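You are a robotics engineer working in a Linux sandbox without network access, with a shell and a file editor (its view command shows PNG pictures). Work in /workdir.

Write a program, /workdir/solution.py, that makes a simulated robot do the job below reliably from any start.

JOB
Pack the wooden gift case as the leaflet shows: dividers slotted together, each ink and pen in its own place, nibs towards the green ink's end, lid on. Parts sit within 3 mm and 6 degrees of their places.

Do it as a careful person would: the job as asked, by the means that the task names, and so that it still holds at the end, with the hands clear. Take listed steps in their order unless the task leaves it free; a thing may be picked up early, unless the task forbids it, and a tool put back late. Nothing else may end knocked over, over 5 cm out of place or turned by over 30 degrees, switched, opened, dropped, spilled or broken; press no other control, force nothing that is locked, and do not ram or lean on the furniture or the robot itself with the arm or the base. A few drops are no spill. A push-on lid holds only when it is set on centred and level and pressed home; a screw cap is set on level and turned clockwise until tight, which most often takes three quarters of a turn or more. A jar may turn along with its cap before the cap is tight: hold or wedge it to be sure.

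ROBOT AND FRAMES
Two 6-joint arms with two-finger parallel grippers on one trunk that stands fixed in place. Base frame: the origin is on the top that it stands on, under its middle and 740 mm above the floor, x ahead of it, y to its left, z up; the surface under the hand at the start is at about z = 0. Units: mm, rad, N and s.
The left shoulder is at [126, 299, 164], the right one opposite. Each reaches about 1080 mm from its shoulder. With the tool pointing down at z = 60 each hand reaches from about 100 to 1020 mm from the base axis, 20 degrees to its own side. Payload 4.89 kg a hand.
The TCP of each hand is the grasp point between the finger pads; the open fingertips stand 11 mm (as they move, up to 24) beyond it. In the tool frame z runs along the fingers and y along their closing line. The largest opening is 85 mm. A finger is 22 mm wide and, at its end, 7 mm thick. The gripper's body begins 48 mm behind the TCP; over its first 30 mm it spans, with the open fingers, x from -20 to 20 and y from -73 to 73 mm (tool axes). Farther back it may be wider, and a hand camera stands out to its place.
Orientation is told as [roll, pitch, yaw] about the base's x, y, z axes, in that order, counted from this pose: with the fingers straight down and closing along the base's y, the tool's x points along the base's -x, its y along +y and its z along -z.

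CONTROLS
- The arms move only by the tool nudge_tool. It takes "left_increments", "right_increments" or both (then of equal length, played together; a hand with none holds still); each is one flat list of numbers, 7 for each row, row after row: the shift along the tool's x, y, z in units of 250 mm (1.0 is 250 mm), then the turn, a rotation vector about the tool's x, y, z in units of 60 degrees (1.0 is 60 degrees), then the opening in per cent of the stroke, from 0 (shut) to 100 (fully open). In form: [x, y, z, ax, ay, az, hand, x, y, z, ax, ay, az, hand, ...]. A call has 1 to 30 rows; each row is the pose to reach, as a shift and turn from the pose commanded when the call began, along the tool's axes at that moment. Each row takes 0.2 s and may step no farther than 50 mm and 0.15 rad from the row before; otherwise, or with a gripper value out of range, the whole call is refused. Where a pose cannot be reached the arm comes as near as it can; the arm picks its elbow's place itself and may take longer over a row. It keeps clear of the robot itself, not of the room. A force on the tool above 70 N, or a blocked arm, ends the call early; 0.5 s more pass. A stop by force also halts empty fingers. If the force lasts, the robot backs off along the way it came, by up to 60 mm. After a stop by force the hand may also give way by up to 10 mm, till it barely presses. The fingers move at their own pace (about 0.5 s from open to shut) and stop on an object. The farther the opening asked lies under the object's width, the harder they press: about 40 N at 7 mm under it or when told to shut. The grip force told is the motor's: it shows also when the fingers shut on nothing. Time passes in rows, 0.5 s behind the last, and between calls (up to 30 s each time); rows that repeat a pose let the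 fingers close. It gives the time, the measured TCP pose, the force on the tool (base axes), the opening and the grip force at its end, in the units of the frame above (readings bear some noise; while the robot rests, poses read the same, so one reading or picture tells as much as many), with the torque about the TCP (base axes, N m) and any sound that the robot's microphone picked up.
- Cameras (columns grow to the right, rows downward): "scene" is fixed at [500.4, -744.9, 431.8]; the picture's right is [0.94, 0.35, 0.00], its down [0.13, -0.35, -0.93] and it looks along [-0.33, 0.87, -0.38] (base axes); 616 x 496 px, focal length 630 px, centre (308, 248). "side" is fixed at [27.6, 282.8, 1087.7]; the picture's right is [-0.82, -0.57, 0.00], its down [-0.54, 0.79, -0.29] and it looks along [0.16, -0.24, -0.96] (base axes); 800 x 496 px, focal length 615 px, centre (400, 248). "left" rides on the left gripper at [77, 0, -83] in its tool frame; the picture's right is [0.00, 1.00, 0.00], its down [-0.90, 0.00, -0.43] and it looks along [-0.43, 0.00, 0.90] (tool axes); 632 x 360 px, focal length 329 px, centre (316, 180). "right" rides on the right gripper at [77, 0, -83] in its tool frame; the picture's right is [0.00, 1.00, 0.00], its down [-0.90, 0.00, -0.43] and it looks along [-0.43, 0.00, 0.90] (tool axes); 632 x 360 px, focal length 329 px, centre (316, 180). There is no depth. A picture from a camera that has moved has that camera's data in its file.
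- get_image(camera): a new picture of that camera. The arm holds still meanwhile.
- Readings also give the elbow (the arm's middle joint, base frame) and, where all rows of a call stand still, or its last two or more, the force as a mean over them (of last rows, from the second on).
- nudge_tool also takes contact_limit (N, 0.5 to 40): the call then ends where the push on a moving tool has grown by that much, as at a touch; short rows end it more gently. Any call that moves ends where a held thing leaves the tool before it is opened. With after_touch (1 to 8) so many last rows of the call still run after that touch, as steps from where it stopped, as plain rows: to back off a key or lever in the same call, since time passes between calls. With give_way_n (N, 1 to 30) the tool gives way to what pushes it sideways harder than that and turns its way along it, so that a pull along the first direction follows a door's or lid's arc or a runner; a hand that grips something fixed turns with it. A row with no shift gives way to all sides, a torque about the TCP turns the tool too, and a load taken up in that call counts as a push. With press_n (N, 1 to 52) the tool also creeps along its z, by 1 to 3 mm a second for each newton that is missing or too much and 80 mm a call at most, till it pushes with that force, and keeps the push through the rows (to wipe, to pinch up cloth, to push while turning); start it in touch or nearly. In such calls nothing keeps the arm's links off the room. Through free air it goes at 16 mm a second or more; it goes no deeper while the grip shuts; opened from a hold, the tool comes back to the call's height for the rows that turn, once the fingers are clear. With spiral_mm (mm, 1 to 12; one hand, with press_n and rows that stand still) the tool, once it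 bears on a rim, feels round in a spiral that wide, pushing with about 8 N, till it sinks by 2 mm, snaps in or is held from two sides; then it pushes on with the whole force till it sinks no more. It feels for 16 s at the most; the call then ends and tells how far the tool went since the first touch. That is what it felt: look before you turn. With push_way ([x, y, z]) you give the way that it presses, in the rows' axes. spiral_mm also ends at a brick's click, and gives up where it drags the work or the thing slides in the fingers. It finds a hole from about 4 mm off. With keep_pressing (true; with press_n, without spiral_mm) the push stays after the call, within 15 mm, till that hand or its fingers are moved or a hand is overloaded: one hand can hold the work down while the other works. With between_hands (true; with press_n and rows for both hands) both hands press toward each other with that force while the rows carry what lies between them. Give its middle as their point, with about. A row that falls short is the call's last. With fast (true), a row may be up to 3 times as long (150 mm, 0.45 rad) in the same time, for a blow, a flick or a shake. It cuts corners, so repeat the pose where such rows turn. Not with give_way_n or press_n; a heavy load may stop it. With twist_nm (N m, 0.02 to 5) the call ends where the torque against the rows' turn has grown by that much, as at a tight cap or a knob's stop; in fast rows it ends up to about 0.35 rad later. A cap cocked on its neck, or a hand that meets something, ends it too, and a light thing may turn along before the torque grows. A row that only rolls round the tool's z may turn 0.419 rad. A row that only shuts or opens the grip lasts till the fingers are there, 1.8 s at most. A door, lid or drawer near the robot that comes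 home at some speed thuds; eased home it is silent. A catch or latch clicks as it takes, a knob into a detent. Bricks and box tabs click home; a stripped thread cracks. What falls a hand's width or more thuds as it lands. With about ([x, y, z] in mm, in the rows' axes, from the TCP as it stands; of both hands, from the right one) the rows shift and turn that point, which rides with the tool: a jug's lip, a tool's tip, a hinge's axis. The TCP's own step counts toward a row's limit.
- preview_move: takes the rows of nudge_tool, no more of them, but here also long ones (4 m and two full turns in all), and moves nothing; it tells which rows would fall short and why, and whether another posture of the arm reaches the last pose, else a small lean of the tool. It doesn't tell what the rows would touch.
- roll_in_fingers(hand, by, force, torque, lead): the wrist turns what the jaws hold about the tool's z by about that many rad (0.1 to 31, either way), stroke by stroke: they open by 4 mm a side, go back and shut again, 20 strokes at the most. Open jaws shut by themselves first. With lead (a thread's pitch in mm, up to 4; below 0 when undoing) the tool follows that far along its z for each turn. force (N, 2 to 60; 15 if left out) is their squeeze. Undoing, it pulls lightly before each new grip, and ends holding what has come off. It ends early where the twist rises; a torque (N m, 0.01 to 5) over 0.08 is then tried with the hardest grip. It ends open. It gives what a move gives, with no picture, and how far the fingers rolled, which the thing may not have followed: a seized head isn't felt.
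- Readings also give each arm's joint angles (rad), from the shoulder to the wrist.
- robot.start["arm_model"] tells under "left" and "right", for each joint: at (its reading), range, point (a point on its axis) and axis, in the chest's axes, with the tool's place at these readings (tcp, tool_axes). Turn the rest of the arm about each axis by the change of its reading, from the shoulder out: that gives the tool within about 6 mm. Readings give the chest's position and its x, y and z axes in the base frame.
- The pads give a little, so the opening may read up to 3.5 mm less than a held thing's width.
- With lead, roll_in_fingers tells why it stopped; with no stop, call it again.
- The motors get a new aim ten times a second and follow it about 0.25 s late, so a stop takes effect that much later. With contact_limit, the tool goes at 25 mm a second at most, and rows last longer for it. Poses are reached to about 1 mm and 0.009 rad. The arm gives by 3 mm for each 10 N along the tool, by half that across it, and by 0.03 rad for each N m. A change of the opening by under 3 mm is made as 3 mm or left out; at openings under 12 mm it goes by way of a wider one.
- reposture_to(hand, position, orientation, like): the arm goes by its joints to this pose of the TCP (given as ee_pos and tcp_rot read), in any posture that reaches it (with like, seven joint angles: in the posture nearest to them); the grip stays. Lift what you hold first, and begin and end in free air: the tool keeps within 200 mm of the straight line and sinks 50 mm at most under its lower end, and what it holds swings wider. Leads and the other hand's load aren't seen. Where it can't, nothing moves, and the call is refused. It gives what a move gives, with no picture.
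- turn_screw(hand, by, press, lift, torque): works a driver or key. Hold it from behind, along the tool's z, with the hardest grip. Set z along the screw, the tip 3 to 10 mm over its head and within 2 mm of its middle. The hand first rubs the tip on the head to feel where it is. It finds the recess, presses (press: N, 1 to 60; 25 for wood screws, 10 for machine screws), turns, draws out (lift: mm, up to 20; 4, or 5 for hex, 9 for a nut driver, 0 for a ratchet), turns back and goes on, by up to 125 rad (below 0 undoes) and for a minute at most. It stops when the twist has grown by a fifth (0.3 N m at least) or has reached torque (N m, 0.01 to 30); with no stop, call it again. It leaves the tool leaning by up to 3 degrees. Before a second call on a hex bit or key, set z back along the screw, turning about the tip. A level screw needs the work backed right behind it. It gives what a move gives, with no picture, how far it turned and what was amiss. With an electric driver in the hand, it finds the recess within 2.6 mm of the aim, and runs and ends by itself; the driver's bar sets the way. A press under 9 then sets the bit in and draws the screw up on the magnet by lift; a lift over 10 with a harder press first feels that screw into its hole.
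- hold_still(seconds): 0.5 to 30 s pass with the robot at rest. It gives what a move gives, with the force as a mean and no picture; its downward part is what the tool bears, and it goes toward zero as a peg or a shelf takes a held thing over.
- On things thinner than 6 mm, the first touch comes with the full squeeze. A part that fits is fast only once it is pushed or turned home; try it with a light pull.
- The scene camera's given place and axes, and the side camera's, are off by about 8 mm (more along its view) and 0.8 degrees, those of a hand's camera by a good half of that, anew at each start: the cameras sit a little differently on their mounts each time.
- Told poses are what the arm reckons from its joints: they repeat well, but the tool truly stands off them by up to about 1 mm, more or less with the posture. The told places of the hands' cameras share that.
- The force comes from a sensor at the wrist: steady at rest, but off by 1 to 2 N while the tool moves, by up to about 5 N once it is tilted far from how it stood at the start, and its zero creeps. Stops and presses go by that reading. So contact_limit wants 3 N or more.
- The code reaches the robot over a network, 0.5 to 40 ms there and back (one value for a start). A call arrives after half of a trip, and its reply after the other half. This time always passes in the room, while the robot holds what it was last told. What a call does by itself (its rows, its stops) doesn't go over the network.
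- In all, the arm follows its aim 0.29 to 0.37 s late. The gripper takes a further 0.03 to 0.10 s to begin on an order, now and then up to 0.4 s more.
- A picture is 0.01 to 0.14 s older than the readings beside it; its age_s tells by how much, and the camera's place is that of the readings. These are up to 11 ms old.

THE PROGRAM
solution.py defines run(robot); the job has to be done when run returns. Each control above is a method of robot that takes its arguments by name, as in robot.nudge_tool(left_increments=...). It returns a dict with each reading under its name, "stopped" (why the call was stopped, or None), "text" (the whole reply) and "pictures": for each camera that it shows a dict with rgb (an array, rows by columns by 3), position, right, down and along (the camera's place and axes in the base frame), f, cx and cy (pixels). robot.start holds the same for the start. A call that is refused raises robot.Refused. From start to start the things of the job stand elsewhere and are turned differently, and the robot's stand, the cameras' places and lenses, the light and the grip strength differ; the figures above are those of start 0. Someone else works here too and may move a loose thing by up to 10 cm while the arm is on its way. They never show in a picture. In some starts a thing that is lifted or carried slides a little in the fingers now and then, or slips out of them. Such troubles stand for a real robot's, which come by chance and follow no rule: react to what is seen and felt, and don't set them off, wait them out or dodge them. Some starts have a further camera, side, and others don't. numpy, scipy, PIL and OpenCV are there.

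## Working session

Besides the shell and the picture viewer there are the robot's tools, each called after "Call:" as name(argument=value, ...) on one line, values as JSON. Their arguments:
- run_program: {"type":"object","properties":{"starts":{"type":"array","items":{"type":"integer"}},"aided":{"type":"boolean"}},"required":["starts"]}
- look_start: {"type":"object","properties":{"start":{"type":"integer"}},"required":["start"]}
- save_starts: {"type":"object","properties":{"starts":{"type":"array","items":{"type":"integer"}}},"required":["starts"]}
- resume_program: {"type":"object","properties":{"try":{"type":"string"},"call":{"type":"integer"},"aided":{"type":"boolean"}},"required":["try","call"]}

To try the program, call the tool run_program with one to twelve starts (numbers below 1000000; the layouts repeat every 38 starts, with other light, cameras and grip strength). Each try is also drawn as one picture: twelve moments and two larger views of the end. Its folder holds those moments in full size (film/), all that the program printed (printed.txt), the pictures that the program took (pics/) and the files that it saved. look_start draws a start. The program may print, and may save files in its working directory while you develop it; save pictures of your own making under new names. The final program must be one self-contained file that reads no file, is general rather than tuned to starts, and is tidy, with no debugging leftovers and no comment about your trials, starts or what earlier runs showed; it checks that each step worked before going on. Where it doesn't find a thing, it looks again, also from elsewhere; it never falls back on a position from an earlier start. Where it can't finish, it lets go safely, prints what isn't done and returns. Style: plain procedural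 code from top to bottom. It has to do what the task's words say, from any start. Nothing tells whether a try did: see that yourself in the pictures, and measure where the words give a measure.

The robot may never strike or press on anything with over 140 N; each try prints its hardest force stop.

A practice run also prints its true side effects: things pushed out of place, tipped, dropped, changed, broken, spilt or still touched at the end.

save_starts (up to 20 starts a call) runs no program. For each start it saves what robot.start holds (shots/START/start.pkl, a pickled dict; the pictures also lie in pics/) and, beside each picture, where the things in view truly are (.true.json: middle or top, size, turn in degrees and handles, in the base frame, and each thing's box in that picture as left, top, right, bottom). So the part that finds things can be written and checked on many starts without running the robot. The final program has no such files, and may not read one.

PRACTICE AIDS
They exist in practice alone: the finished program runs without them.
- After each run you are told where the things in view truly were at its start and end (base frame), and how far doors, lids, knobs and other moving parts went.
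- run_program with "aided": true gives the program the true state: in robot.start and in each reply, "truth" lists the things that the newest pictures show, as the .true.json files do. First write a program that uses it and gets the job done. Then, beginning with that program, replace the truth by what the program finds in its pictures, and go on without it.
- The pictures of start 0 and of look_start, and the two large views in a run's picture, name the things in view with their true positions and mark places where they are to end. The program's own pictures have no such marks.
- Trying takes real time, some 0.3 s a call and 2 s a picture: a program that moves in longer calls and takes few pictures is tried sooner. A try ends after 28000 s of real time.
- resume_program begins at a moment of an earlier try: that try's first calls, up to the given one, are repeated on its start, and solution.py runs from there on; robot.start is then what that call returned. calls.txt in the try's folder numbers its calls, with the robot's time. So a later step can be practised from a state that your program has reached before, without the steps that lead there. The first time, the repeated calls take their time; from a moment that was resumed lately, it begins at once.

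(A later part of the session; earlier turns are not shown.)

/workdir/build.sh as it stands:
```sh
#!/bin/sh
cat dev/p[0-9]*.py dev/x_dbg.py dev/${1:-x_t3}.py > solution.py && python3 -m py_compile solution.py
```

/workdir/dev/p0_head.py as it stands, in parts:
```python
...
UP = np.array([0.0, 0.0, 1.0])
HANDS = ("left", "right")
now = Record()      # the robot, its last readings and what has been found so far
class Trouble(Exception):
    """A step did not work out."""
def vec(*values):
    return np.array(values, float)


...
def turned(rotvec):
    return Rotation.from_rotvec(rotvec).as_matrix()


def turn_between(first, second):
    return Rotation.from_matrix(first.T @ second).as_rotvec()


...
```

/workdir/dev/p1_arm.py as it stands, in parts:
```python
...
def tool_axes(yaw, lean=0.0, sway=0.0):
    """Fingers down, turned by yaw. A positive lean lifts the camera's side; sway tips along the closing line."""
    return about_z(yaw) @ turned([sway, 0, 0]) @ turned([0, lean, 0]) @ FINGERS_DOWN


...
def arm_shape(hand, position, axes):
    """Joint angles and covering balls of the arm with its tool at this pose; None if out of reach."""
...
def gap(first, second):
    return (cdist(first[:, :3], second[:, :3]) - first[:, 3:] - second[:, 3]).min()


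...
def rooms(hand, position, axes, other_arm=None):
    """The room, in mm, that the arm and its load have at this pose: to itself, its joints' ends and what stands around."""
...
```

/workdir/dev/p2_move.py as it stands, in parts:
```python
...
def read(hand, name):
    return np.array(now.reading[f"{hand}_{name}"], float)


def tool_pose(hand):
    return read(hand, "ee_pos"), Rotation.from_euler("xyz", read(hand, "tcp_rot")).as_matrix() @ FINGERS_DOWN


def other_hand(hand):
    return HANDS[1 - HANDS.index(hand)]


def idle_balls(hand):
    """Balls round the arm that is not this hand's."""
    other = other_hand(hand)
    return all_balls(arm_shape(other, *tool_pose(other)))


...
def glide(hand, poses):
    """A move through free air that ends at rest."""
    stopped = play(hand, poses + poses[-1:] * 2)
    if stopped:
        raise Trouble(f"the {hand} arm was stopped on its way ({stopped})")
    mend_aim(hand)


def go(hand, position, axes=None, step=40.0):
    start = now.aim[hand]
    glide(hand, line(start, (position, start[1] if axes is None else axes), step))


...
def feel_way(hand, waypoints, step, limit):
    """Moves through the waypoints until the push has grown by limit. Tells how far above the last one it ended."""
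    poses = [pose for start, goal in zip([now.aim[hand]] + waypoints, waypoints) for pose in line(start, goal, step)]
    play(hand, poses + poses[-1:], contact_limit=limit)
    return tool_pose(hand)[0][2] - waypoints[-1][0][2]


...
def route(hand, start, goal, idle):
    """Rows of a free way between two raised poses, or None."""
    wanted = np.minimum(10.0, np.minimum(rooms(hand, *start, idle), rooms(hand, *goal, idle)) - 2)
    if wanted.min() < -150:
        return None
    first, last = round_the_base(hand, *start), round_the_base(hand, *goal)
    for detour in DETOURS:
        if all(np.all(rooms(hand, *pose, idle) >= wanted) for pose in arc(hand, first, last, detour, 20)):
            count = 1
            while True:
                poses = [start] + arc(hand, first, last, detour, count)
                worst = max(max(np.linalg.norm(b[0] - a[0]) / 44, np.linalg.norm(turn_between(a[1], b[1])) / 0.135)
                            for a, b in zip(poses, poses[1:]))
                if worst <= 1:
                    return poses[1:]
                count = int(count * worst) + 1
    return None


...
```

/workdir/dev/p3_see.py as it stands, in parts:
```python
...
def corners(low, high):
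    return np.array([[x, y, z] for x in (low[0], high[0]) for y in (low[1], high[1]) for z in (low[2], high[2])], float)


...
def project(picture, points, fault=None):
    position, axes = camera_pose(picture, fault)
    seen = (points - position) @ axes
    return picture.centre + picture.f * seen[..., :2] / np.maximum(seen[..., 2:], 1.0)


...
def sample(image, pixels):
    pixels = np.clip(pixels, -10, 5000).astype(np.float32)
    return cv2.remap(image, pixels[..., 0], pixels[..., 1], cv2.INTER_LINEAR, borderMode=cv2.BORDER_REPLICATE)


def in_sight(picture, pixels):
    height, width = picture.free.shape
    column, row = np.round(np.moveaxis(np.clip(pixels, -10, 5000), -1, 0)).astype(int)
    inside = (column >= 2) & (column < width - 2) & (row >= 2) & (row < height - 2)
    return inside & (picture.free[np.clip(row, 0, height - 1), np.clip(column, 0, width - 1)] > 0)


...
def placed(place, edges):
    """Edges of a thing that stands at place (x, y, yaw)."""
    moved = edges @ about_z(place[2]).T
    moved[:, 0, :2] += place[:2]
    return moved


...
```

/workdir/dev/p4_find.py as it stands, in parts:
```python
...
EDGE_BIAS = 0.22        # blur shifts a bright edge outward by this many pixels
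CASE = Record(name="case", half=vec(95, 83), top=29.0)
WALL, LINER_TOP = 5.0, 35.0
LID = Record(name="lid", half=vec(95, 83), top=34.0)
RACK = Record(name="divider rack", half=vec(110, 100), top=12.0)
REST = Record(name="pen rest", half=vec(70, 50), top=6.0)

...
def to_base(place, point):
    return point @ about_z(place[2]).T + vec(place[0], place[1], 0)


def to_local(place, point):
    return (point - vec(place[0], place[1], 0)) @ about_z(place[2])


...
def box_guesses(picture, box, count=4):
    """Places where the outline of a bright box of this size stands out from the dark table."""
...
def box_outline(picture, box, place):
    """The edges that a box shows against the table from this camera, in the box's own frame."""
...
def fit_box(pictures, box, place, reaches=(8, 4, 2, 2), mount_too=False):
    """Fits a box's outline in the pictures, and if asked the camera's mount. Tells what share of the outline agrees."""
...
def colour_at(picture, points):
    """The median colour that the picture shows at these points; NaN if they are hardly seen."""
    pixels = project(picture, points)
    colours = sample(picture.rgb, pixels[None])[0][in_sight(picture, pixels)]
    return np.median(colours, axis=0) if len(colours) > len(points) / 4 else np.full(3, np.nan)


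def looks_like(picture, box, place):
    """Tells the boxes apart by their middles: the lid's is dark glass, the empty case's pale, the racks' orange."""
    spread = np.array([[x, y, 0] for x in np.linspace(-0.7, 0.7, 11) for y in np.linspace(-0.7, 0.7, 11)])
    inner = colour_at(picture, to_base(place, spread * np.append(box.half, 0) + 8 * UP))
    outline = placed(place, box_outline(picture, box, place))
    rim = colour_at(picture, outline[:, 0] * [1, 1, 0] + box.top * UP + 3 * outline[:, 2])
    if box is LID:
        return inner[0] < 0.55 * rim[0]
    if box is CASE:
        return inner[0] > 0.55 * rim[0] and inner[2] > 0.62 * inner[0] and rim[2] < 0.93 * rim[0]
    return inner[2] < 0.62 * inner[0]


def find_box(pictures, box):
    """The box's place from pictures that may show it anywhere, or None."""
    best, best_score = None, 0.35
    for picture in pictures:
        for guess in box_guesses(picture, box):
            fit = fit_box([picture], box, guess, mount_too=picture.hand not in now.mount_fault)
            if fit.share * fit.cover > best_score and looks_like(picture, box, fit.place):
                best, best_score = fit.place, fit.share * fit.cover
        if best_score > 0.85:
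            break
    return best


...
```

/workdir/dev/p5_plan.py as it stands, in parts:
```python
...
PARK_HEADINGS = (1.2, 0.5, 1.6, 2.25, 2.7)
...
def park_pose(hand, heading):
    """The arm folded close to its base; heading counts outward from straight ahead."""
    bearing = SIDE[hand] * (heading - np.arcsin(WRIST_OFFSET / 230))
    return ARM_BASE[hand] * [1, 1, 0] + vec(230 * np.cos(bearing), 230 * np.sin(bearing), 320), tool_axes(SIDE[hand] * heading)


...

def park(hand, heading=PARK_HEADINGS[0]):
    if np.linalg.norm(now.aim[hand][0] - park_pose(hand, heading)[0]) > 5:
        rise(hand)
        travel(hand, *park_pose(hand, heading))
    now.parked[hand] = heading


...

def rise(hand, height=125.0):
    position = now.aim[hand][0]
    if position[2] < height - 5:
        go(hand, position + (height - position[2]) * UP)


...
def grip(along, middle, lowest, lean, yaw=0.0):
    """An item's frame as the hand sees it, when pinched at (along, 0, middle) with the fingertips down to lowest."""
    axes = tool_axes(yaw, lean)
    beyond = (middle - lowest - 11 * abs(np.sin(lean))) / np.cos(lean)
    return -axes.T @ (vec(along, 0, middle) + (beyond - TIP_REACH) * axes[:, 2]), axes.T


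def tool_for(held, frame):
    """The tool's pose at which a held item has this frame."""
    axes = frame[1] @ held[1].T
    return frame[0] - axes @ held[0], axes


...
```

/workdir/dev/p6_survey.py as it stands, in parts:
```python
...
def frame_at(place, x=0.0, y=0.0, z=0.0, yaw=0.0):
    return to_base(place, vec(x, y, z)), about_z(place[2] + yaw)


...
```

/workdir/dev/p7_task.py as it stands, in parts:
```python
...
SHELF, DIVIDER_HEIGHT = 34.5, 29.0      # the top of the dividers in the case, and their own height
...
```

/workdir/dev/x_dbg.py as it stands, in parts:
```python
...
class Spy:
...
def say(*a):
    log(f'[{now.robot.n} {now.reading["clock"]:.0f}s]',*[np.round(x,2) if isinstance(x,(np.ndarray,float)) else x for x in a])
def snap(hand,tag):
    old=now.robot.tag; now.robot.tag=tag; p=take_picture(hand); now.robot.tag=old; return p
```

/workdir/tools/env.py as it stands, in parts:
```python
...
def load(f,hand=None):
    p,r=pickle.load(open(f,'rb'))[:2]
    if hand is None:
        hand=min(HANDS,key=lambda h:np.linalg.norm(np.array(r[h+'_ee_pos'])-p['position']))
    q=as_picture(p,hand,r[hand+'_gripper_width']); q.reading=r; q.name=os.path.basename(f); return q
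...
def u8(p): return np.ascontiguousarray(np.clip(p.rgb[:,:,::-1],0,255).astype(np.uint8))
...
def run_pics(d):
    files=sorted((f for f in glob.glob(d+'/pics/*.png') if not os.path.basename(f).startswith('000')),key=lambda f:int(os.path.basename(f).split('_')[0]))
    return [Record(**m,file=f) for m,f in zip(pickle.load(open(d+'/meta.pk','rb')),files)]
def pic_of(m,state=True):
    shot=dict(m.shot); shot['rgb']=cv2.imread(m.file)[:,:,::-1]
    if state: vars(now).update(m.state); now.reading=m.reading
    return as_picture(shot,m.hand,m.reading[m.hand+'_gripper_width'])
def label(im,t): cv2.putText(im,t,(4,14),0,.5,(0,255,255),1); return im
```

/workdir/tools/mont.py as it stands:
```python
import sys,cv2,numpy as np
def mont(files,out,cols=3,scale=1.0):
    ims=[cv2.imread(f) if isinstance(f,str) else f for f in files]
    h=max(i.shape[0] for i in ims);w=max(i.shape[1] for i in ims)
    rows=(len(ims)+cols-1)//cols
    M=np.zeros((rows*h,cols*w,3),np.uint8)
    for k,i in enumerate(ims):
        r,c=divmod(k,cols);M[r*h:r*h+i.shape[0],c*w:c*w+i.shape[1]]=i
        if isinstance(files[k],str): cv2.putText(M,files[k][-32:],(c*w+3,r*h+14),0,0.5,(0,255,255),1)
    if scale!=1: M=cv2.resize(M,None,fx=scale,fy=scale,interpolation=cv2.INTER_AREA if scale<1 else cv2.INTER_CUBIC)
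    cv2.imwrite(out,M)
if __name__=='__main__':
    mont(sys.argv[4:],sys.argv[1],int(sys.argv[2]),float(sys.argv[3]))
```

```bash
cd /workdir && for s in 2 4 5 7 8; do echo "== $s"; grep -E "SLID|TROUBLE|REACH|DROP|back|pen in case|short [0-9]{2}|short [2-9]|stopped|cap None" runs/012_start$s/log.txt | cut -c1-420 | head -24; done; echo; sed -n 3,40p runs/012_start2/log.txt | cut -c1-100
```

```text
== 2
  SLID #100 long divider [ 0.9 -0.6  1.9] tilt 1 z 88 w 4.0
[103 183s] short 24.48
[111 200s] short 20.85
[119 216s] short 23.64
[120 219s] TROUBLE the divider does not go in
[125 233s] back 2.3
[259 485s] pen in case 0.1144859 [ 0.57 16.48] -0.04
[281 525s] pen in case 0.123058714 [ -0.41 -11.7 ] 0.01
REACH 356 clock: 661.3 left_ee_pos: [162.2, 743.6, 320.5] left_tcp_rot: [0.0, 0.0, 1.885] left_force: [-0.1, 1.3, -0.1] left_moment: [-0.19, -0.03, -0.03] left_gripper_width: 34.4 left_gripper_force: 0.0 left_joint angles: [-1.672, -0.438, 0.0, 1.974, 1.536, 1.571, 0.213] left_elbow: [85.0, 241.8, 549.2] left hand out of reach, approached as far as the arm can: row 7 (row 7: the arm would meet the other arm; short by
[356 661s] TROUBLE the left arm was stopped on its way (out of reach)
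REACH 357 clock: 662.2 left_ee_pos: [162.2, 743.6, 320.4] left_tcp_rot: [-0.003, 0.0, 1.887] left_force: [-0.3, 1.1, -0.3] left_moment: [-0.15, -0.05, -0.02] left_gripper_width: 34.4 left_gripper_force: 0.1 left_joint angles: [-1.674, -0.438, 0.0, 1.974, 1.536, 1.567, 0.213] left_elbow: [86.1, 241.0, 549.2] left hand out of reach, approached as far as the arm can: row 1 (row 1: the arm would meet the other arm; short
[357 662s] TROUBLE the left arm was stopped on its way (out of reach)
REACH 358 clock: 663.1 left_ee_pos: [162.2, 743.6, 320.5] left_tcp_rot: [-0.003, 0.0, 1.887] left_force: [-0.4, 1.2, -0.1] left_moment: [-0.17, -0.06, -0.02] left_gripper_width: 34.4 left_gripper_force: 0.1 left_joint angles: [-1.674, -0.438, 0.0, 1.974, 1.536, 1.567, 0.213] left_elbow: [86.1, 241.0, 549.2] left hand out of reach, approached as far as the arm can: row 1 (row 1: the arm would meet the other arm; short
[358 663s] TROUBLE the left arm was stopped on its way (out of reach)
== 4
  SLID #113 notched divider [ 0.1 -0.2  9. ] tilt 0 z 116 w 4.0
  SLID #138 notched divider [-0.8 -0.   4.1] tilt 1 z 101 w 4.0
[200 370s] pen in case 0.13898951 [-0.84 11.33] -0.03
[224 426s] pen in case 0.10983861 [ -0.4 -11.3] 0.0
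== 5
  SLID #113 notched divider [-0.5 -0.4  7.9] tilt 0 z 116 w 3.8
[149 262s] short 15.81
[219 396s] pen in case 0.11779607 [-0.8 10.5] 0.0
[234 431s] short 9.46
[241 441s] pen in case 0.098076425 [ -0.74 -13.74] 0.05
[342 622s] short 25.8
[342 622s] TROUBLE it does not go into its place
[346 631s] back 2.3
== 7
  SLID #101 long divider [ 0.4 -0.9 -2.2] tilt 6 z 48 w 3.9
[102 178s] short 7.64
  SLID #106 long divider [-0.3  0.6  2. ] tilt 0 z 88 w 3.9
[218 396s] pen in case 0.12773645 [-0.63 17.32] -0.03
[240 434s] pen in case 0.123760894 [ -0.39 -12.91] 0.03
[260 469s] TROUBLE it is not where it was seen before
  SLID #287 small yellow ink bottle [0.1 0.6 3.3] tilt 1 z 146 w 21.4
[290 516s] short 2.9
[397 710s] short 3.2
== 8
[200 371s] pen in case 0.095990695 [-0.81 12.13] -0.03
[222 414s] pen in case 0.096495025 [ -0.4 -11.7] 0.0
REACH 378 clock: 688.8 left_ee_pos: [275.3, 501.3, 319.6] left_tcp_rot: [-0.002, -0.003, 0.986] left_force: [1.2, 0.6, -0.3] left_moment: [-0.14, 0.11, 0.0] left_gripper_width: 33.6 left_gripper_force: 0.0 left_joint angles: [-0.986, -0.768, 0.0, 2.101, 1.337, 1.569, 0.0] left_elbow: [-97.0, 169.7, 469.9] left hand out of reach, approached as far as the arm can: row 5 (row 5: the arm would meet the other arm; short b

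[61 104s] long -80 left 1.2 0.36 0.0
[63 107s] end -0.3
[72 123s] case [-0.16  0.52] -1.44 0.96 0.71
[75 130s] touch -0.0
[77 131s] case [-0.09 -0.06] -0.48 0.91 0.56
[80 141s] short -0.26
[83 145s] case [1.92 1.21] -20.77 0.96 0.73
[83 145s] long -40 left 1.2 0.64 0.0
[87 153s] end 0.1
[96 170s] case [0.03 0.01] 1.19 0.95 0.74
[99 176s] touch 0.27
  SLID #100 long divider [ 0.9 -0.6  1.9] tilt 1 z 88 w 4.0
[101 178s] case [-0.13 -0.21] -0.83 0.89 0.55
[103 183s] short 24.48
[107 193s] touch 0.4
[109 194s] case [0.43 0.92] -7.96 0.88 0.55
[111 200s] short 20.85
[115 210s] touch 0.1
[117 211s] case [1.01 0.93] -6.34 0.89 0.58
[119 216s] short 23.64
[120 219s] TROUBLE the divider does not go in
[125 233s] back 2.3
[127 237s] long -40 left 1.2 0.64 0.0
[130 239s] end -0.1
[139 256s] case [-0.06  0.59] -2.23 0.95 0.71
[142 263s] touch 0.45
[144 264s] case [-0.1  -0.07] 0.5 0.88 0.55
[147 273s] short -0.84
[150 278s] case [0.04 0.45] -1.21 0.93 0.72
[153 287s] notched 80 right 2.7 9.87 -0.45
[156 295s] end 0.2
[164 310s] case [0.1  0.54] 1.05 0.97 0.6
[167 317s] touch -0.03
[169 318s] case [-0.   -0.19] -4.7 0.89 0.0
[175 332s] short -0.45
[178 336s] case [0.03 4.43] 0.09 0.96 0.59
[178 336s] notched 0 right 2.7 5.74 -0.45
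[181 341s] end -0.2
```

```bash
cd /workdir && grep -h REACH runs/012_start[28]/log.txt | cut -c380-800 | head -5; cat > /tmp/t9.py <<'EOF'
exec(open('tools/env.py').read())
for s,n,pose in ((2,356,(vec(162.2,743.6,320.5),tool_axes(1.885))),(8,378,(vec(275.3,501.3,319.6),tool_axes(.986)))):
    m=[m for m in run_pics(f'runs/012_start{s}') if m.n<n][-1]; pic_of(m); print(m.n,m.hand,now.parked,[tool_pose(h)[0] for h in HANDS],m.reading['right_joint angles'],m.reading['right_elbow'])
    a=arm_shape('left',*pose); b=arm_shape('right',*tool_pose('right'))
    print({(i,j):round(gap(getattr(a,i),getattr(b,j))) for i in ('upper','elbow','forearm') for j in ('upper','elbow','forearm')},a.elbow[:,:3].round(),b.elbow[:,:3].round())
ims=[]
for m in run_pics('runs/012_start6')[:9]:
    ims.append(label(u8(pic_of(m)),f'{m.n} {m.hand}'))
mont([cv2.resize(i,None,fx=.66,fy=.66,interpolation=cv2.INTER_AREA) for i in ims],'view/a.png',3)
EOF
python3 /tmp/t9.py
```

```text
he arm would meet the other arm; short by 15.0 mm and 0.035 rad) right_ee_pos: [230.4, 211.4, 143.1] right_tcp_rot: [0.002, 0.0, 1.222] right_force: [1.2, 0.7, -0.6] right_moment: [-0.12, 0.17, 0.0] right_gripper_width: 34.4 right_gripper_force: 0.2 right_joint angles: [1.1, 0.445, 0.0, 1.553, 1.998, 1.569, -0.122] right_elbow: [
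: the arm would meet the other arm; short by 43.0 mm and 0.122 rad) right_ee_pos: [230.3, 211.4, 143.2] right_tcp_rot: [0.002, -0.002, 1.222] right_force: [1.1, 0.9, -0.7] right_moment: [-0.13, 0.17, 0.0] right_gripper_width: 34.4 right_gripper_force: 0.0 right_joint angles: [1.1, 0.445, 0.0, 1.553, 1.998, 1.569, -0.122] right_el
: the arm would meet the other arm; short by 43.0 mm and 0.122 rad) right_ee_pos: [230.3, 211.4, 143.1] right_tcp_rot: [0.002, -0.002, 1.222] right_force: [0.8, 0.9, -0.8] right_moment: [-0.14, 0.11, -0.01] right_gripper_width: 34.4 right_gripper_force: 0.1 right_joint angles: [1.1, 0.445, 0.0, 1.553, 1.998, 1.569, -0.122] right_
the arm would meet the other arm; short by 22.0 mm and 0.105 rad) right_ee_pos: [220.1, 53.6, 226.6] right_tcp_rot: [-0.003, 0.299, 1.988] right_force: [-0.5, -0.2, 0.6] right_moment: [0.02, -0.05, 0.07] right_gripper_width: 39.5 right_gripper_force: 0.1 right_joint angles: [1.089, 0.148, 0.0, 1.702, 1.663, 1.806, -0.878] right_e
355 right {'left': 2.7, 'right': 2.7} [array([-51.4, 621.4, 320.4]), array([230.4, 211.4, 143.2])] [1.1, 0.445, 0.0, 1.553, 1.998, 1.569, -0.122] [137.0, -254.0, 548.1]
{('upper', 'upper'): 386, ('upper', 'elbow'): 379, ('upper', 'forearm'): 165, ('elbow', 'upper'): 336, ('elbow', 'elbow'): 328, ('elbow', 'forearm'): 165, ('forearm', 'upper'): 349, ('forearm', 'elbow'): 341, ('forearm', 'forearm'): 243} [[103. 243. 549.]
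 [143. 247. 549.]
 [182. 251. 549.]
 [222. 255. 549.]] [[ 121. -246.  548.]
 [  85. -228.  548.]
 [  49. -209.  548.]
 [  14. -191.  548.]]
377 right {'left': 0.5, 'right': 2.25} [array([288.3, 391.4, 319.8]), array([220.1,  53.5, 226.9])] [1.089, 0.148, 0.0, 1.702, 1.662, 1.806, -0.878] [82.8, -361.2, 584.2]
{('upper', 'upper'): 310, ('upper', 'elbow'): 305, ('upper', 'forearm'): 184, ('elbow', 'upper'): 301, ('elbow', 'elbow'): 296, ('elbow', 'forearm'): 171, ('forearm', 'upper'): 395, ('forearm', 'elbow'): 388, ('forearm', 'forearm'): 326} [[-82. 161. 471.]
 [-49. 139. 471.]
 [-16. 117. 471.]
 [ 17.  95. 471.]] [[  67. -353.  584.]
 [  31. -334.  584.]
 [  -4. -316.  584.]
 [ -40. -297.  584.]]
```

```bash
cd /workdir && cat > /tmp/t12.py <<'EOF'
exec(open('tools/env.py').read())
for s,n,pose in ((2,356,(vec(162.2,743.6,320.5),tool_axes(1.885))),(8,378,(vec(275.3,501.3,319.6),tool_axes(.986)))):
    m=[m for m in run_pics(f'runs/012_start{s}') if m.n<n][-1]; pic_of(m)
    a=arm_shape('left',*pose); b=arm_shape('right',*tool_pose('right'))
    K=('upper','elbow','forearm','wrist','gripper')
    print(sorted((round(gap(getattr(a,i),getattr(b,j))),i,j) for i in K for j in K)[:5])
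    print(a.upper[[4,-1],:3].round(),a.elbow[-1,:3].round(),b.wrist[[0,5,-1],:3].round())
EOF
python3 /tmp/t12.py; grep -h "other arm" runs/*/printed.txt | cut -c1-200 | head -5
```

```text
[(12, 'upper', 'gripper'), (18, 'upper', 'wrist'), (55, 'elbow', 'gripper'), (70, 'elbow', 'wrist'), (128, 'forearm', 'gripper')]
[[197. 434. 164.]
 [215. 255. 549.]] [222. 255. 549.] [[315.  56. 385.]
 [185. 122. 385.]
 [231. 211. 385.]]
[(43, 'elbow', 'wrist'), (55, 'upper', 'wrist'), (62, 'upper', 'gripper'), (75, 'elbow', 'gripper'), (171, 'elbow', 'forearm')]
[[175. 343. 164.]
 [ 12.  99. 471.]] [ 17.  95. 471.] [[273. -36. 477.]
 [145.  32. 477.]
 [190. 119. 458.]]
```

View /workdir/view/a.png

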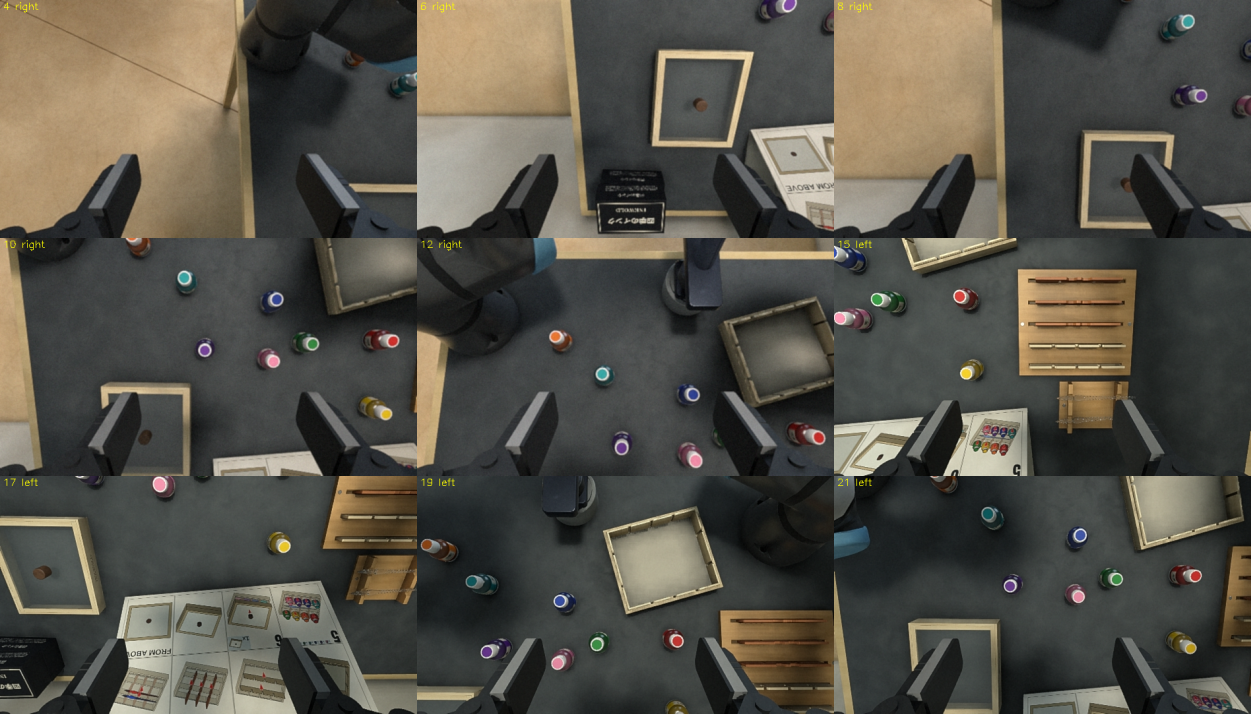

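```bash
cd /workdir && cat > /tmp/t9.py <<'EOF'
exec(open('tools/env.py').read())
ms=run_pics('runs/012_start6'); pic_of(ms[-1]); print(now.case,now.rack)
ps=[pic_of(m,False) for m in ms[:9]]
for m,p in zip(ms,ps):
  if m.n in(6,17,19):
    for box in (CASE,LID):
      for g in box_guesses(p,box)[:2]:
        f=fit_box([p],box,g,mount_too=True)
        spread = np.array([[x, y, 0] for x in np.linspace(-0.7, 0.7, 11) for y in np.linspace(-0.7, 0.7, 11)])
        inner = colour_at(p, to_base(f.place, spread * np.append(box.half, 0) + 8 * UP))
        outline = placed(f.place, box_outline(p, box, f.place))
        rim = colour_at(p, outline[:, 0] * [1, 1, 0] + box.top * UP + 3 * outline[:, 2])
        print(m.n,box.name,f.place.round(1),round(f.share,2),round(f.cover,2),looks_like(p,box,f.place),inner.round(),rim.round(),f.fault.round(3))
EOF
python3 /tmp/t9.py
```

```text
[ 4.66859222e+02 -2.45630377e+02 -1.54440275e-02] [327.7197163  394.68698558   1.57314801]
6 case [ 461.5 -233.1   -0. ] 0.87 0.87 False [82. 85. 83.] [215. 191. 149.] [-1.000e-03  2.430e-01 -1.643e+00  6.000e-03  7.000e-03  3.000e-03]
6 case [ 476.  -222.8    1.6] 0.52 0.52 False [83. 86. 84.] [91. 93. 90.] [ 0.    -0.054  0.366 -0.     0.002  0.001]
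6 lid [ 461.1 -233.2   -0. ] 0.67 0.67 True [82. 85. 83.] [214. 191. 150.] [-4.000e-03  1.039e+00 -7.022e+00  5.000e-03  6.000e-03  3.000e-03]
6 lid [ 476.1 -220.9    1.6] 0.52 0.52 False [83. 85. 83.] [88. 91. 89.] [-3.000e-03  6.950e-01 -4.698e+00 -2.000e-03  5.000e-03  2.000e-03]
17 case [ 466.9 -245.6   -0. ] 1.0 0.87 True [79. 84. 81.] [105.  99.  78.] [-3.00e-03 -7.07e-01  4.17e+00  1.00e-03  8.00e-03  4.00e-03]
17 case [430.8 364.    3.1] 0.53 0.43 False [70. 54. 36.] [125.  99.  58.] [-5.000e-03 -1.583e+00  9.343e+00  2.000e-03 -3.000e-03 -2.000e-03]
17 lid [ 466.3 -250.7   -0. ] 1.0 0.86 True [78. 84. 82.] [205. 189. 145.] [ 0.     0.093 -0.55   0.001  0.003  0.001]
17 lid [ 478.2 -282.4    1.6] 0.7 0.5 False [77. 82. 79.] [81. 87. 84.] [ 0.     0.048 -0.284  0.001  0.001  0.001]
19 case [127.8 171.1   1.8] 1.0 1.0 True [168. 163. 140.] [165. 152. 117.] [ 3.000e-03 -1.830e-01 -4.971e+00  2.000e-03  3.000e-03 -0.000e+00]
19 case [120.2 154.8   0.3] 0.66 0.66 True [167. 163. 140.] [133. 129. 110.] [-3.000e-03  1.620e-01  4.419e+00 -0.000e+00 -1.000e-03  0.000e+00]
19 lid [127.9 171.2   1.8] 1.0 1.0 False [168. 163. 140.] [76. 75. 62.] [ 6.000e-03 -3.660e-01 -9.969e+00  3.000e-03  3.000e-03 -0.000e+00]
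19 lid [120.1 155.1   0.3] 0.66 0.66 False [167. 163. 140.] [125. 122. 105.] [ 0.    -0.015 -0.406  0.    -0.     0.   ]
```

```bash
cd /workdir && cat > /tmp/t9.py <<'EOF'
exec(open('tools/env.py').read())
R={'case':[],'lid':[],'divider rack':[],'pen rest':[]}
for d in sorted(glob.glob('runs/01[12]_start*')):
    ms=run_pics(d); late=[m for m in ms if m.tag=='set_divider']
    if not late: continue
    pic_of(late[0]); pl={'case':now.case,'lid':now.lid,'divider rack':now.rack,'pen rest':now.rest}
    for m in ms:
        if m.tag: break
        p=pic_of(m,False)
        for box in (CASE,LID,RACK,REST):
            place=pl[box.name]
            if in_sight(p,project(p,to_base(place,corners(np.append(-box.half,0),np.append(box.half,box.top))))).mean()<.6: continue
            spread = np.array([[x, y, 0] for x in np.linspace(-0.7, 0.7, 11) for y in np.linspace(-0.7, 0.7, 11)])
            inner = colour_at(p, to_base(place, spread * np.append(box.half, 0) + 8 * UP))
            o = placed(place, box_outline(p, box, place))
            table=colour_at(p,o[:,0]-6*o[:,2])
            pts=np.vstack([o[:,0]+2*o[:,2],o[:,0]*[1,1,0]+box.top*UP+3*o[:,2],o[:,0]*[1,1,0]+box.top*UP+7*o[:,2]]); px=project(p,pts)
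            rim=np.percentile(sample(p.rgb,px[None])[0][in_sight(p,px)],85,axis=0)
            R[box.name].append([inner[0]/table[0],inner[0]/rim[0],inner[2]/inner[0],(inner[2]/inner[0])/(table[2]/table[0]),rim[2]/rim[0]])
for k,v in R.items(): print(k,len(v)); print(np.nanpercentile(v,[0,3,50,97,100],axis=0).round(2).T)
EOF
python3 /tmp/t9.py
```

```text
case 224
[[1.47 1.7  2.96 4.47 6.41]
 [0.43 0.46 0.79 0.85 1.28]
 [0.78 0.78 0.86 0.92 0.97]
 [0.74 0.78 0.8  0.85 0.91]
 [0.66 0.67 0.75 0.81 0.84]]
lid 47
[[1.38 1.38 1.58 1.94 2.04]
 [0.33 0.35 0.37 0.4  0.4 ]
 [0.96 0.96 1.07 1.15 1.15]
 [0.96 0.97 0.98 1.02 1.02]
 [0.68 0.68 0.75 0.79 0.79]]
divider rack 32
[[2.28 2.31 2.91 3.82 4.02]
 [0.51 0.62 0.77 0.86 0.87]
 [0.43 0.44 0.52 0.58 0.66]
 [0.41 0.42 0.49 0.57 0.61]
 [0.47 0.47 0.57 0.7  1.28]]
pen rest 45
[[2.05 2.43 2.99 4.46 4.92]
 [0.56 0.71 0.85 0.93 0.94]
 [0.44 0.45 0.51 0.59 0.63]
 [0.43 0.45 0.49 0.53 0.58]
 [0.46 0.46 0.52 0.59 0.59]]
```

```bash
cd /workdir && python3 - <<'EOF'
s=open('dev/p4_find.py').read()
i=s.index("def looks_like"); j=s.index("def find_box")
s=s[:i]+'''def looks_like(picture, box, place):
    """Tells the boxes apart by their middles: glass shows the table's hue, the case is warmer, the racks are orange."""
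    spread = np.array([[x, y, 0] for x in np.linspace(-0.7, 0.7, 11) for y in np.linspace(-0.7, 0.7, 11)])
    inner = colour_at(picture, to_base(place, spread * np.append(box.half, 0) + 8 * UP))
    outline = placed(place, box_outline(picture, box, place))
    table = colour_at(picture, outline[:, 0] - 6 * outline[:, 2])
    return box.blueness[0] < inner[2] / inner[0] * table[0] / table[2] < box.blueness[1]


'''+s[j:]
s=s.replace('half=vec(95, 83), top=29.0)','half=vec(95, 83), top=29.0, blueness=(0.66, 0.93))').replace('half=vec(95, 83), top=34.0)','half=vec(95, 83), top=34.0, blueness=(0.92, 1.3))')
s=s.replace('top=12.0)','top=12.0, blueness=(0.2, 0.68))').replace('top=6.0)','top=6.0, blueness=(0.2, 0.68))')
open('dev/p4_find.py','w').write(s)

s=open('dev/p2_move.py').read()
s=s.replace('''    wanted = np.minimum(10.0, np.minimum(rooms(hand, *start, idle), rooms(hand, *goal, idle)) - 2)
    if wanted.min() < -150:
        return None
''','''    at_start, at_goal = rooms(hand, *start, idle), rooms(hand, *goal, idle)
    wanted = np.minimum(10.0, np.minimum(at_start, at_goal) - 2)
    if np.any(at_goal[:-1] < np.minimum(at_start[:-1], 0) - 8) or wanted.min() < -150:
        return None
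''')
open('dev/p2_move.py','w').write(s)

s=open('dev/p5_plan.py').read()
i=s.index("def park("); j=s.index("def rise(")
s=s[:i]+'''def park(hand, headings=PARK_HEADINGS):
    """Folds the arm at the first of these headings that it has a free way to, and tells whether there was one."""
    if now.parked[hand] in headings:
        return True
    rise(hand)
    for heading in headings:
        poses = route(hand, now.aim[hand], park_pose(hand, heading), idle_balls(hand))
        if poses is not None:
            now.parked[hand] = None
            glide(hand, poses)
            now.parked[hand] = heading
            return True
    return False


def take_turn(hand, heading=PARK_HEADINGS[0]):
    """Gets the other arm out of this hand's way."""
    other = other_hand(hand)
    if not (park(other, [heading]) or park(hand, PARK_HEADINGS[:3]) and park(other, [heading])):
        raise Trouble(f"the {other} arm cannot make way")
    now.busy, now.parked[hand] = hand, None


'''+s[j:]
open('dev/p5_plan.py','w').write(s)
EOF
grep -n "blueness" dev/p4_find.py | cut -c1-130
cat >> dev/x_dbg.py <<'EOF'
def restore(robot,d,n):
    robot=Spy(robot); m=[m for m in pickle.load(open(f'/workdir/runs/{d}/meta.pk','rb')) if m['n']<=n][-1]
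    vars(now).update(m['state']); now.robot=robot; now.reading=m['reading'] if m['n']==n else robot.start; robot.n=n
    if m['n']!=n: now.aim={h:tool_pose(h) for h in HANDS}
    return robot,m
EOF
cat > dev/x_r.py <<'EOF'
def run(robot):
    robot,m=restore(robot,'012_start2',101); robot.loud=True; hand='left'; half=89.5
    now.case=fit_box([snap(hand,'a')],CASE,now.case,(5,3,2,2)).place
    P,R=now.aim[hand]
    held=(now.load[hand][4,:3]-[0,0,15],grip(0,0,0,0)[1]); held=(now.load[hand][4,:3]-held[1]@vec(0,0,-15),held[1])
    seat=min([frame_at(now.case,0,y,SHELF,t) for y in(32,-32) for t in (0,np.pi)],key=lambda f:np.linalg.norm(tool_for(held,f)[0]-P))
    say(held[0],tool_for(held,seat)[0]-P,now.case)
    corner = vec(-half, 0, -DIVIDER_HEIGHT)
    def pose(inward, height, tilt):
        axes = seat[1] @ turned([0, -tilt, 0])
        return tool_for(held, (seat[0] + seat[1] @ (corner + [inward, 0, height]) - axes @ corner, axes))
    go(hand,*pose(1.2,34,0)); snap(hand,'b')
    for w in [pose(1.2,30,0),pose(1.2,28,0),pose(1.2, 26.5, 0), pose(1.3, 23, 0.018),pose(1.4, 20, 0.036), pose(-1.4, 20, 0.036), pose(-2.4, 15, 0.036)]:
        s=feel_way(hand,[w],1.3,10); P,R=tool_pose(hand)
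        say(s,(P-w[0])@seat[1],1000*turn_between(w[1],R)); p=snap(hand,'c'); f=fit_box([p],CASE,now.case,(5,3,2,2)); say('case',to_local(now.case,np.append(f.place[:2],0)),1000*(f.place[2]-now.case[2]))
        if s>2: break
EOF
./build.sh x_r
```

```text
6:CASE = Record(name="case", half=vec(95, 83), top=29.0, blueness=(0.66, 0.93))
8:LID = Record(name="lid", half=vec(95, 83), top=34.0, blueness=(0.92, 1.3))
9:RACK = Record(name="divider rack", half=vec(110, 100), top=12.0, blueness=(0.2, 0.68))
10:REST = Record(name="pen rest", half=vec(70, 50), top=6.0, blueness=(0.2, 0.68))
120:    return box.blueness[0] < inner[2] / inner[0] * table[0] / table[2] < box.blueness[1]
```

Call:
resume_program(try="012_start2", call=101, aided=true)

```text
start 2: the program ran to its end; ended at 189 s after 17 calls; force stops 0; side effects: gift long1 is still touched; picture: runs/013_start2/film.png
truly, at the start (base frame, mm): wooden gift case middle [300.0, 142.0, 18.0], turned 92.0 degrees; long divider middle [315.0, 350.0, 19.0], turned -90.0 degrees; long divider middle [355.0, 350.0, 19.0], turned -90.0 degrees; notched divider middle [195.0, 350.0, 19.0], turned -90.0 degrees; notched divider middle [235.0, 350.0, 19.0], turned -90.0 degrees; notched divider middle [275.0, 350.0, 19.0], turned -90.0 degrees; small red ink bottle middle [172.0, -19.0, 26.0], turned 157.0 degrees; small orange ink bottle middle [144.0, -292.0, 26.0], turned -21.0 degrees; small yellow ink bottle middle [274.0, -386.0, 26.0], turned 59.0 degrees; small green ink bottle middle [421.0, -22.0, 26.0], turned -167.0 degrees; small teal ink bottle middle [165.0, -141.0, 26.0], turned -6.0 degrees; small blue ink bottle middle [53.0, 85.0, 26.0], turned 7.0 degrees; small purple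 ink bottle middle [323.0, -22.0, 26.0], turned -46.0 degrees; small pink ink bottle middle [152.0, 111.0, 26.0], turned 13.0 degrees; blue gift pen middle [418.0, 390.0, 23.0], turned -90.0 degrees; red gift pen middle [462.0, 390.0, 23.0], turned -90.0 degrees
truly, at the end (base frame, mm): wooden gift case middle [297.0, 145.0, 18.0], turned 90.0 degrees; long divider middle [329.0, 146.0, 40.0], turned 90.0 degrees; long divider middle [265.0, 145.0, 20.0], turned 90.0 degrees; notched divider middle [195.0, 350.0, 19.0], turned -90.0 degrees; notched divider middle [235.0, 350.0, 19.0], turned -90.0 degrees; notched divider middle [275.0, 350.0, 19.0], turned -90.0 degrees; small red ink bottle middle [172.0, -19.0, 26.0], turned 157.0 degrees; small orange ink bottle middle [144.0, -292.0, 26.0], turned -21.0 degrees; small yellow ink bottle middle [274.0, -386.0, 26.0], turned 59.0 degrees; small green ink bottle middle [421.0, -22.0, 26.0], turned -167.0 degrees; small teal ink bottle middle [165.0, -141.0, 26.0], turned -6.0 degrees; small blue ink bottle middle [53.0, 85.0, 26.0], turned 7.0 degrees; small purple ink bottle middle [323.0, -22.0, 26.0], turned -46.0 degrees; small pink ink bottle middle [152.0, 111.0, 26.0], turned 13.0 degrees; blue gift pen middle [418.0, 390.0, 23.0], turned -90.0 degrees; red gift pen middle [462.0, 390.0, 23.0], turned -90.0 degrees
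```

```bash
cd /workdir && ls runs | tail -5 && cat runs/013_start2/log.txt | head -120; wc -l dev/*.py
```

```text
012_start5
012_start6
012_start7
012_start8
013_start2
[102 178s] [-17.81   0.     5.13] [ -0.08  -0.21 -48.28] [297.57 143.69   1.59]
  #103 l p[329.1 160.5  73.5] F[-0.1  0.9 -0.1] M[-0.11 -0.01  0.01] w4.0 g31.4  
  #105 l p[329.1 160.6  69.5] F[-0.4  0.4  0.4] M[-0.1  -0.12  0.02] w4.0 g31.6  
[105 181s] -0.13 [ 0.21 -0.2  -0.13] [-0.   -2.   -1.54]
[106 181s] case [ 0.04 -0.3   0.  ] 0.98
  #107 l p[329.4 160.3  67.2] F[-0.4  0.5 -0.1] M[-0.05 -0.06 -0.01] w4.0 g31.2  
[107 182s] -0.43 [ 0.52  0.09 -0.43] [ 0.    0.   -1.54]
[108 182s] case [ 0.01 -0.2   0.  ] 0.23
  #109 l p[329.6 160.5  66.5] F[-0.1 -0.1  0.5] M[ 0.08 -0.09 -0.03] w4.0 g31.0  
[109 183s] 0.37 [0.32 0.3  0.37] [-0.    2.    0.46]
[110 183s] case [-0.05 -0.15  0.  ] 0.06
  #111 l p[329.  161.5  63.5] F[-0.2  0.7  0. ] M[-0.09 -0.04 -0.02] w4.0 g32.1  
[111 185s] -0.42 [-0.16 -0.29 -0.42] [ 2.01 -3.    0.46]
[112 185s] case [-0.02  0.38  0.  ] 1.08
  #113 l p[329.7 162.3  62.8] F[-0.1  0.5 -0.4] M[-0.07  0.03 -0.02] w4.0 g31.2  
[113 186s] 0.61 [-0.4   0.43  0.61] [-2.98  1.    0.46]
[114 186s] case [0.02 0.37 0.  ] 1.27
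  #115 l p[329.3 162.8  63.1] F[-1.6 -6.6  2.6] M[-0.15  0.11 -0.1 ] w4.0 g31.7  
[115 187s] 0.91 [1.89 0.03 0.91] [-1.83 -4.    4.45]
[116 187s] case [0.37 0.96 0.  ] -4.84
  #117 l p[328.7 162.8  59.6] F[-1.9 -9.7  4.9] M[-0.16  0.08 -0.2 ] w4.0 g30.9  
[117 189s] 2.41 [ 2.88 -0.57  2.41] [-3.71 -6.01  7.44]
[118 189s] case [0.36 1.75 0.  ] -12.4
    41 dev/base0.py
    42 dev/p0_head.py
    97 dev/p1_arm.py
   156 dev/p2_move.py
   115 dev/p3_see.py
   255 dev/p4_find.py
   127 dev/p5_plan.py
   156 dev/p6_survey.py
   229 dev/p7_task.py
  1165 dev/solution_v1.py
    49 dev/x_dbg.py
    16 dev/x_r.py
    28 dev/x_t1.py
    19 dev/x_t2.py
    22 dev/x_t3.py
  2517 total
```

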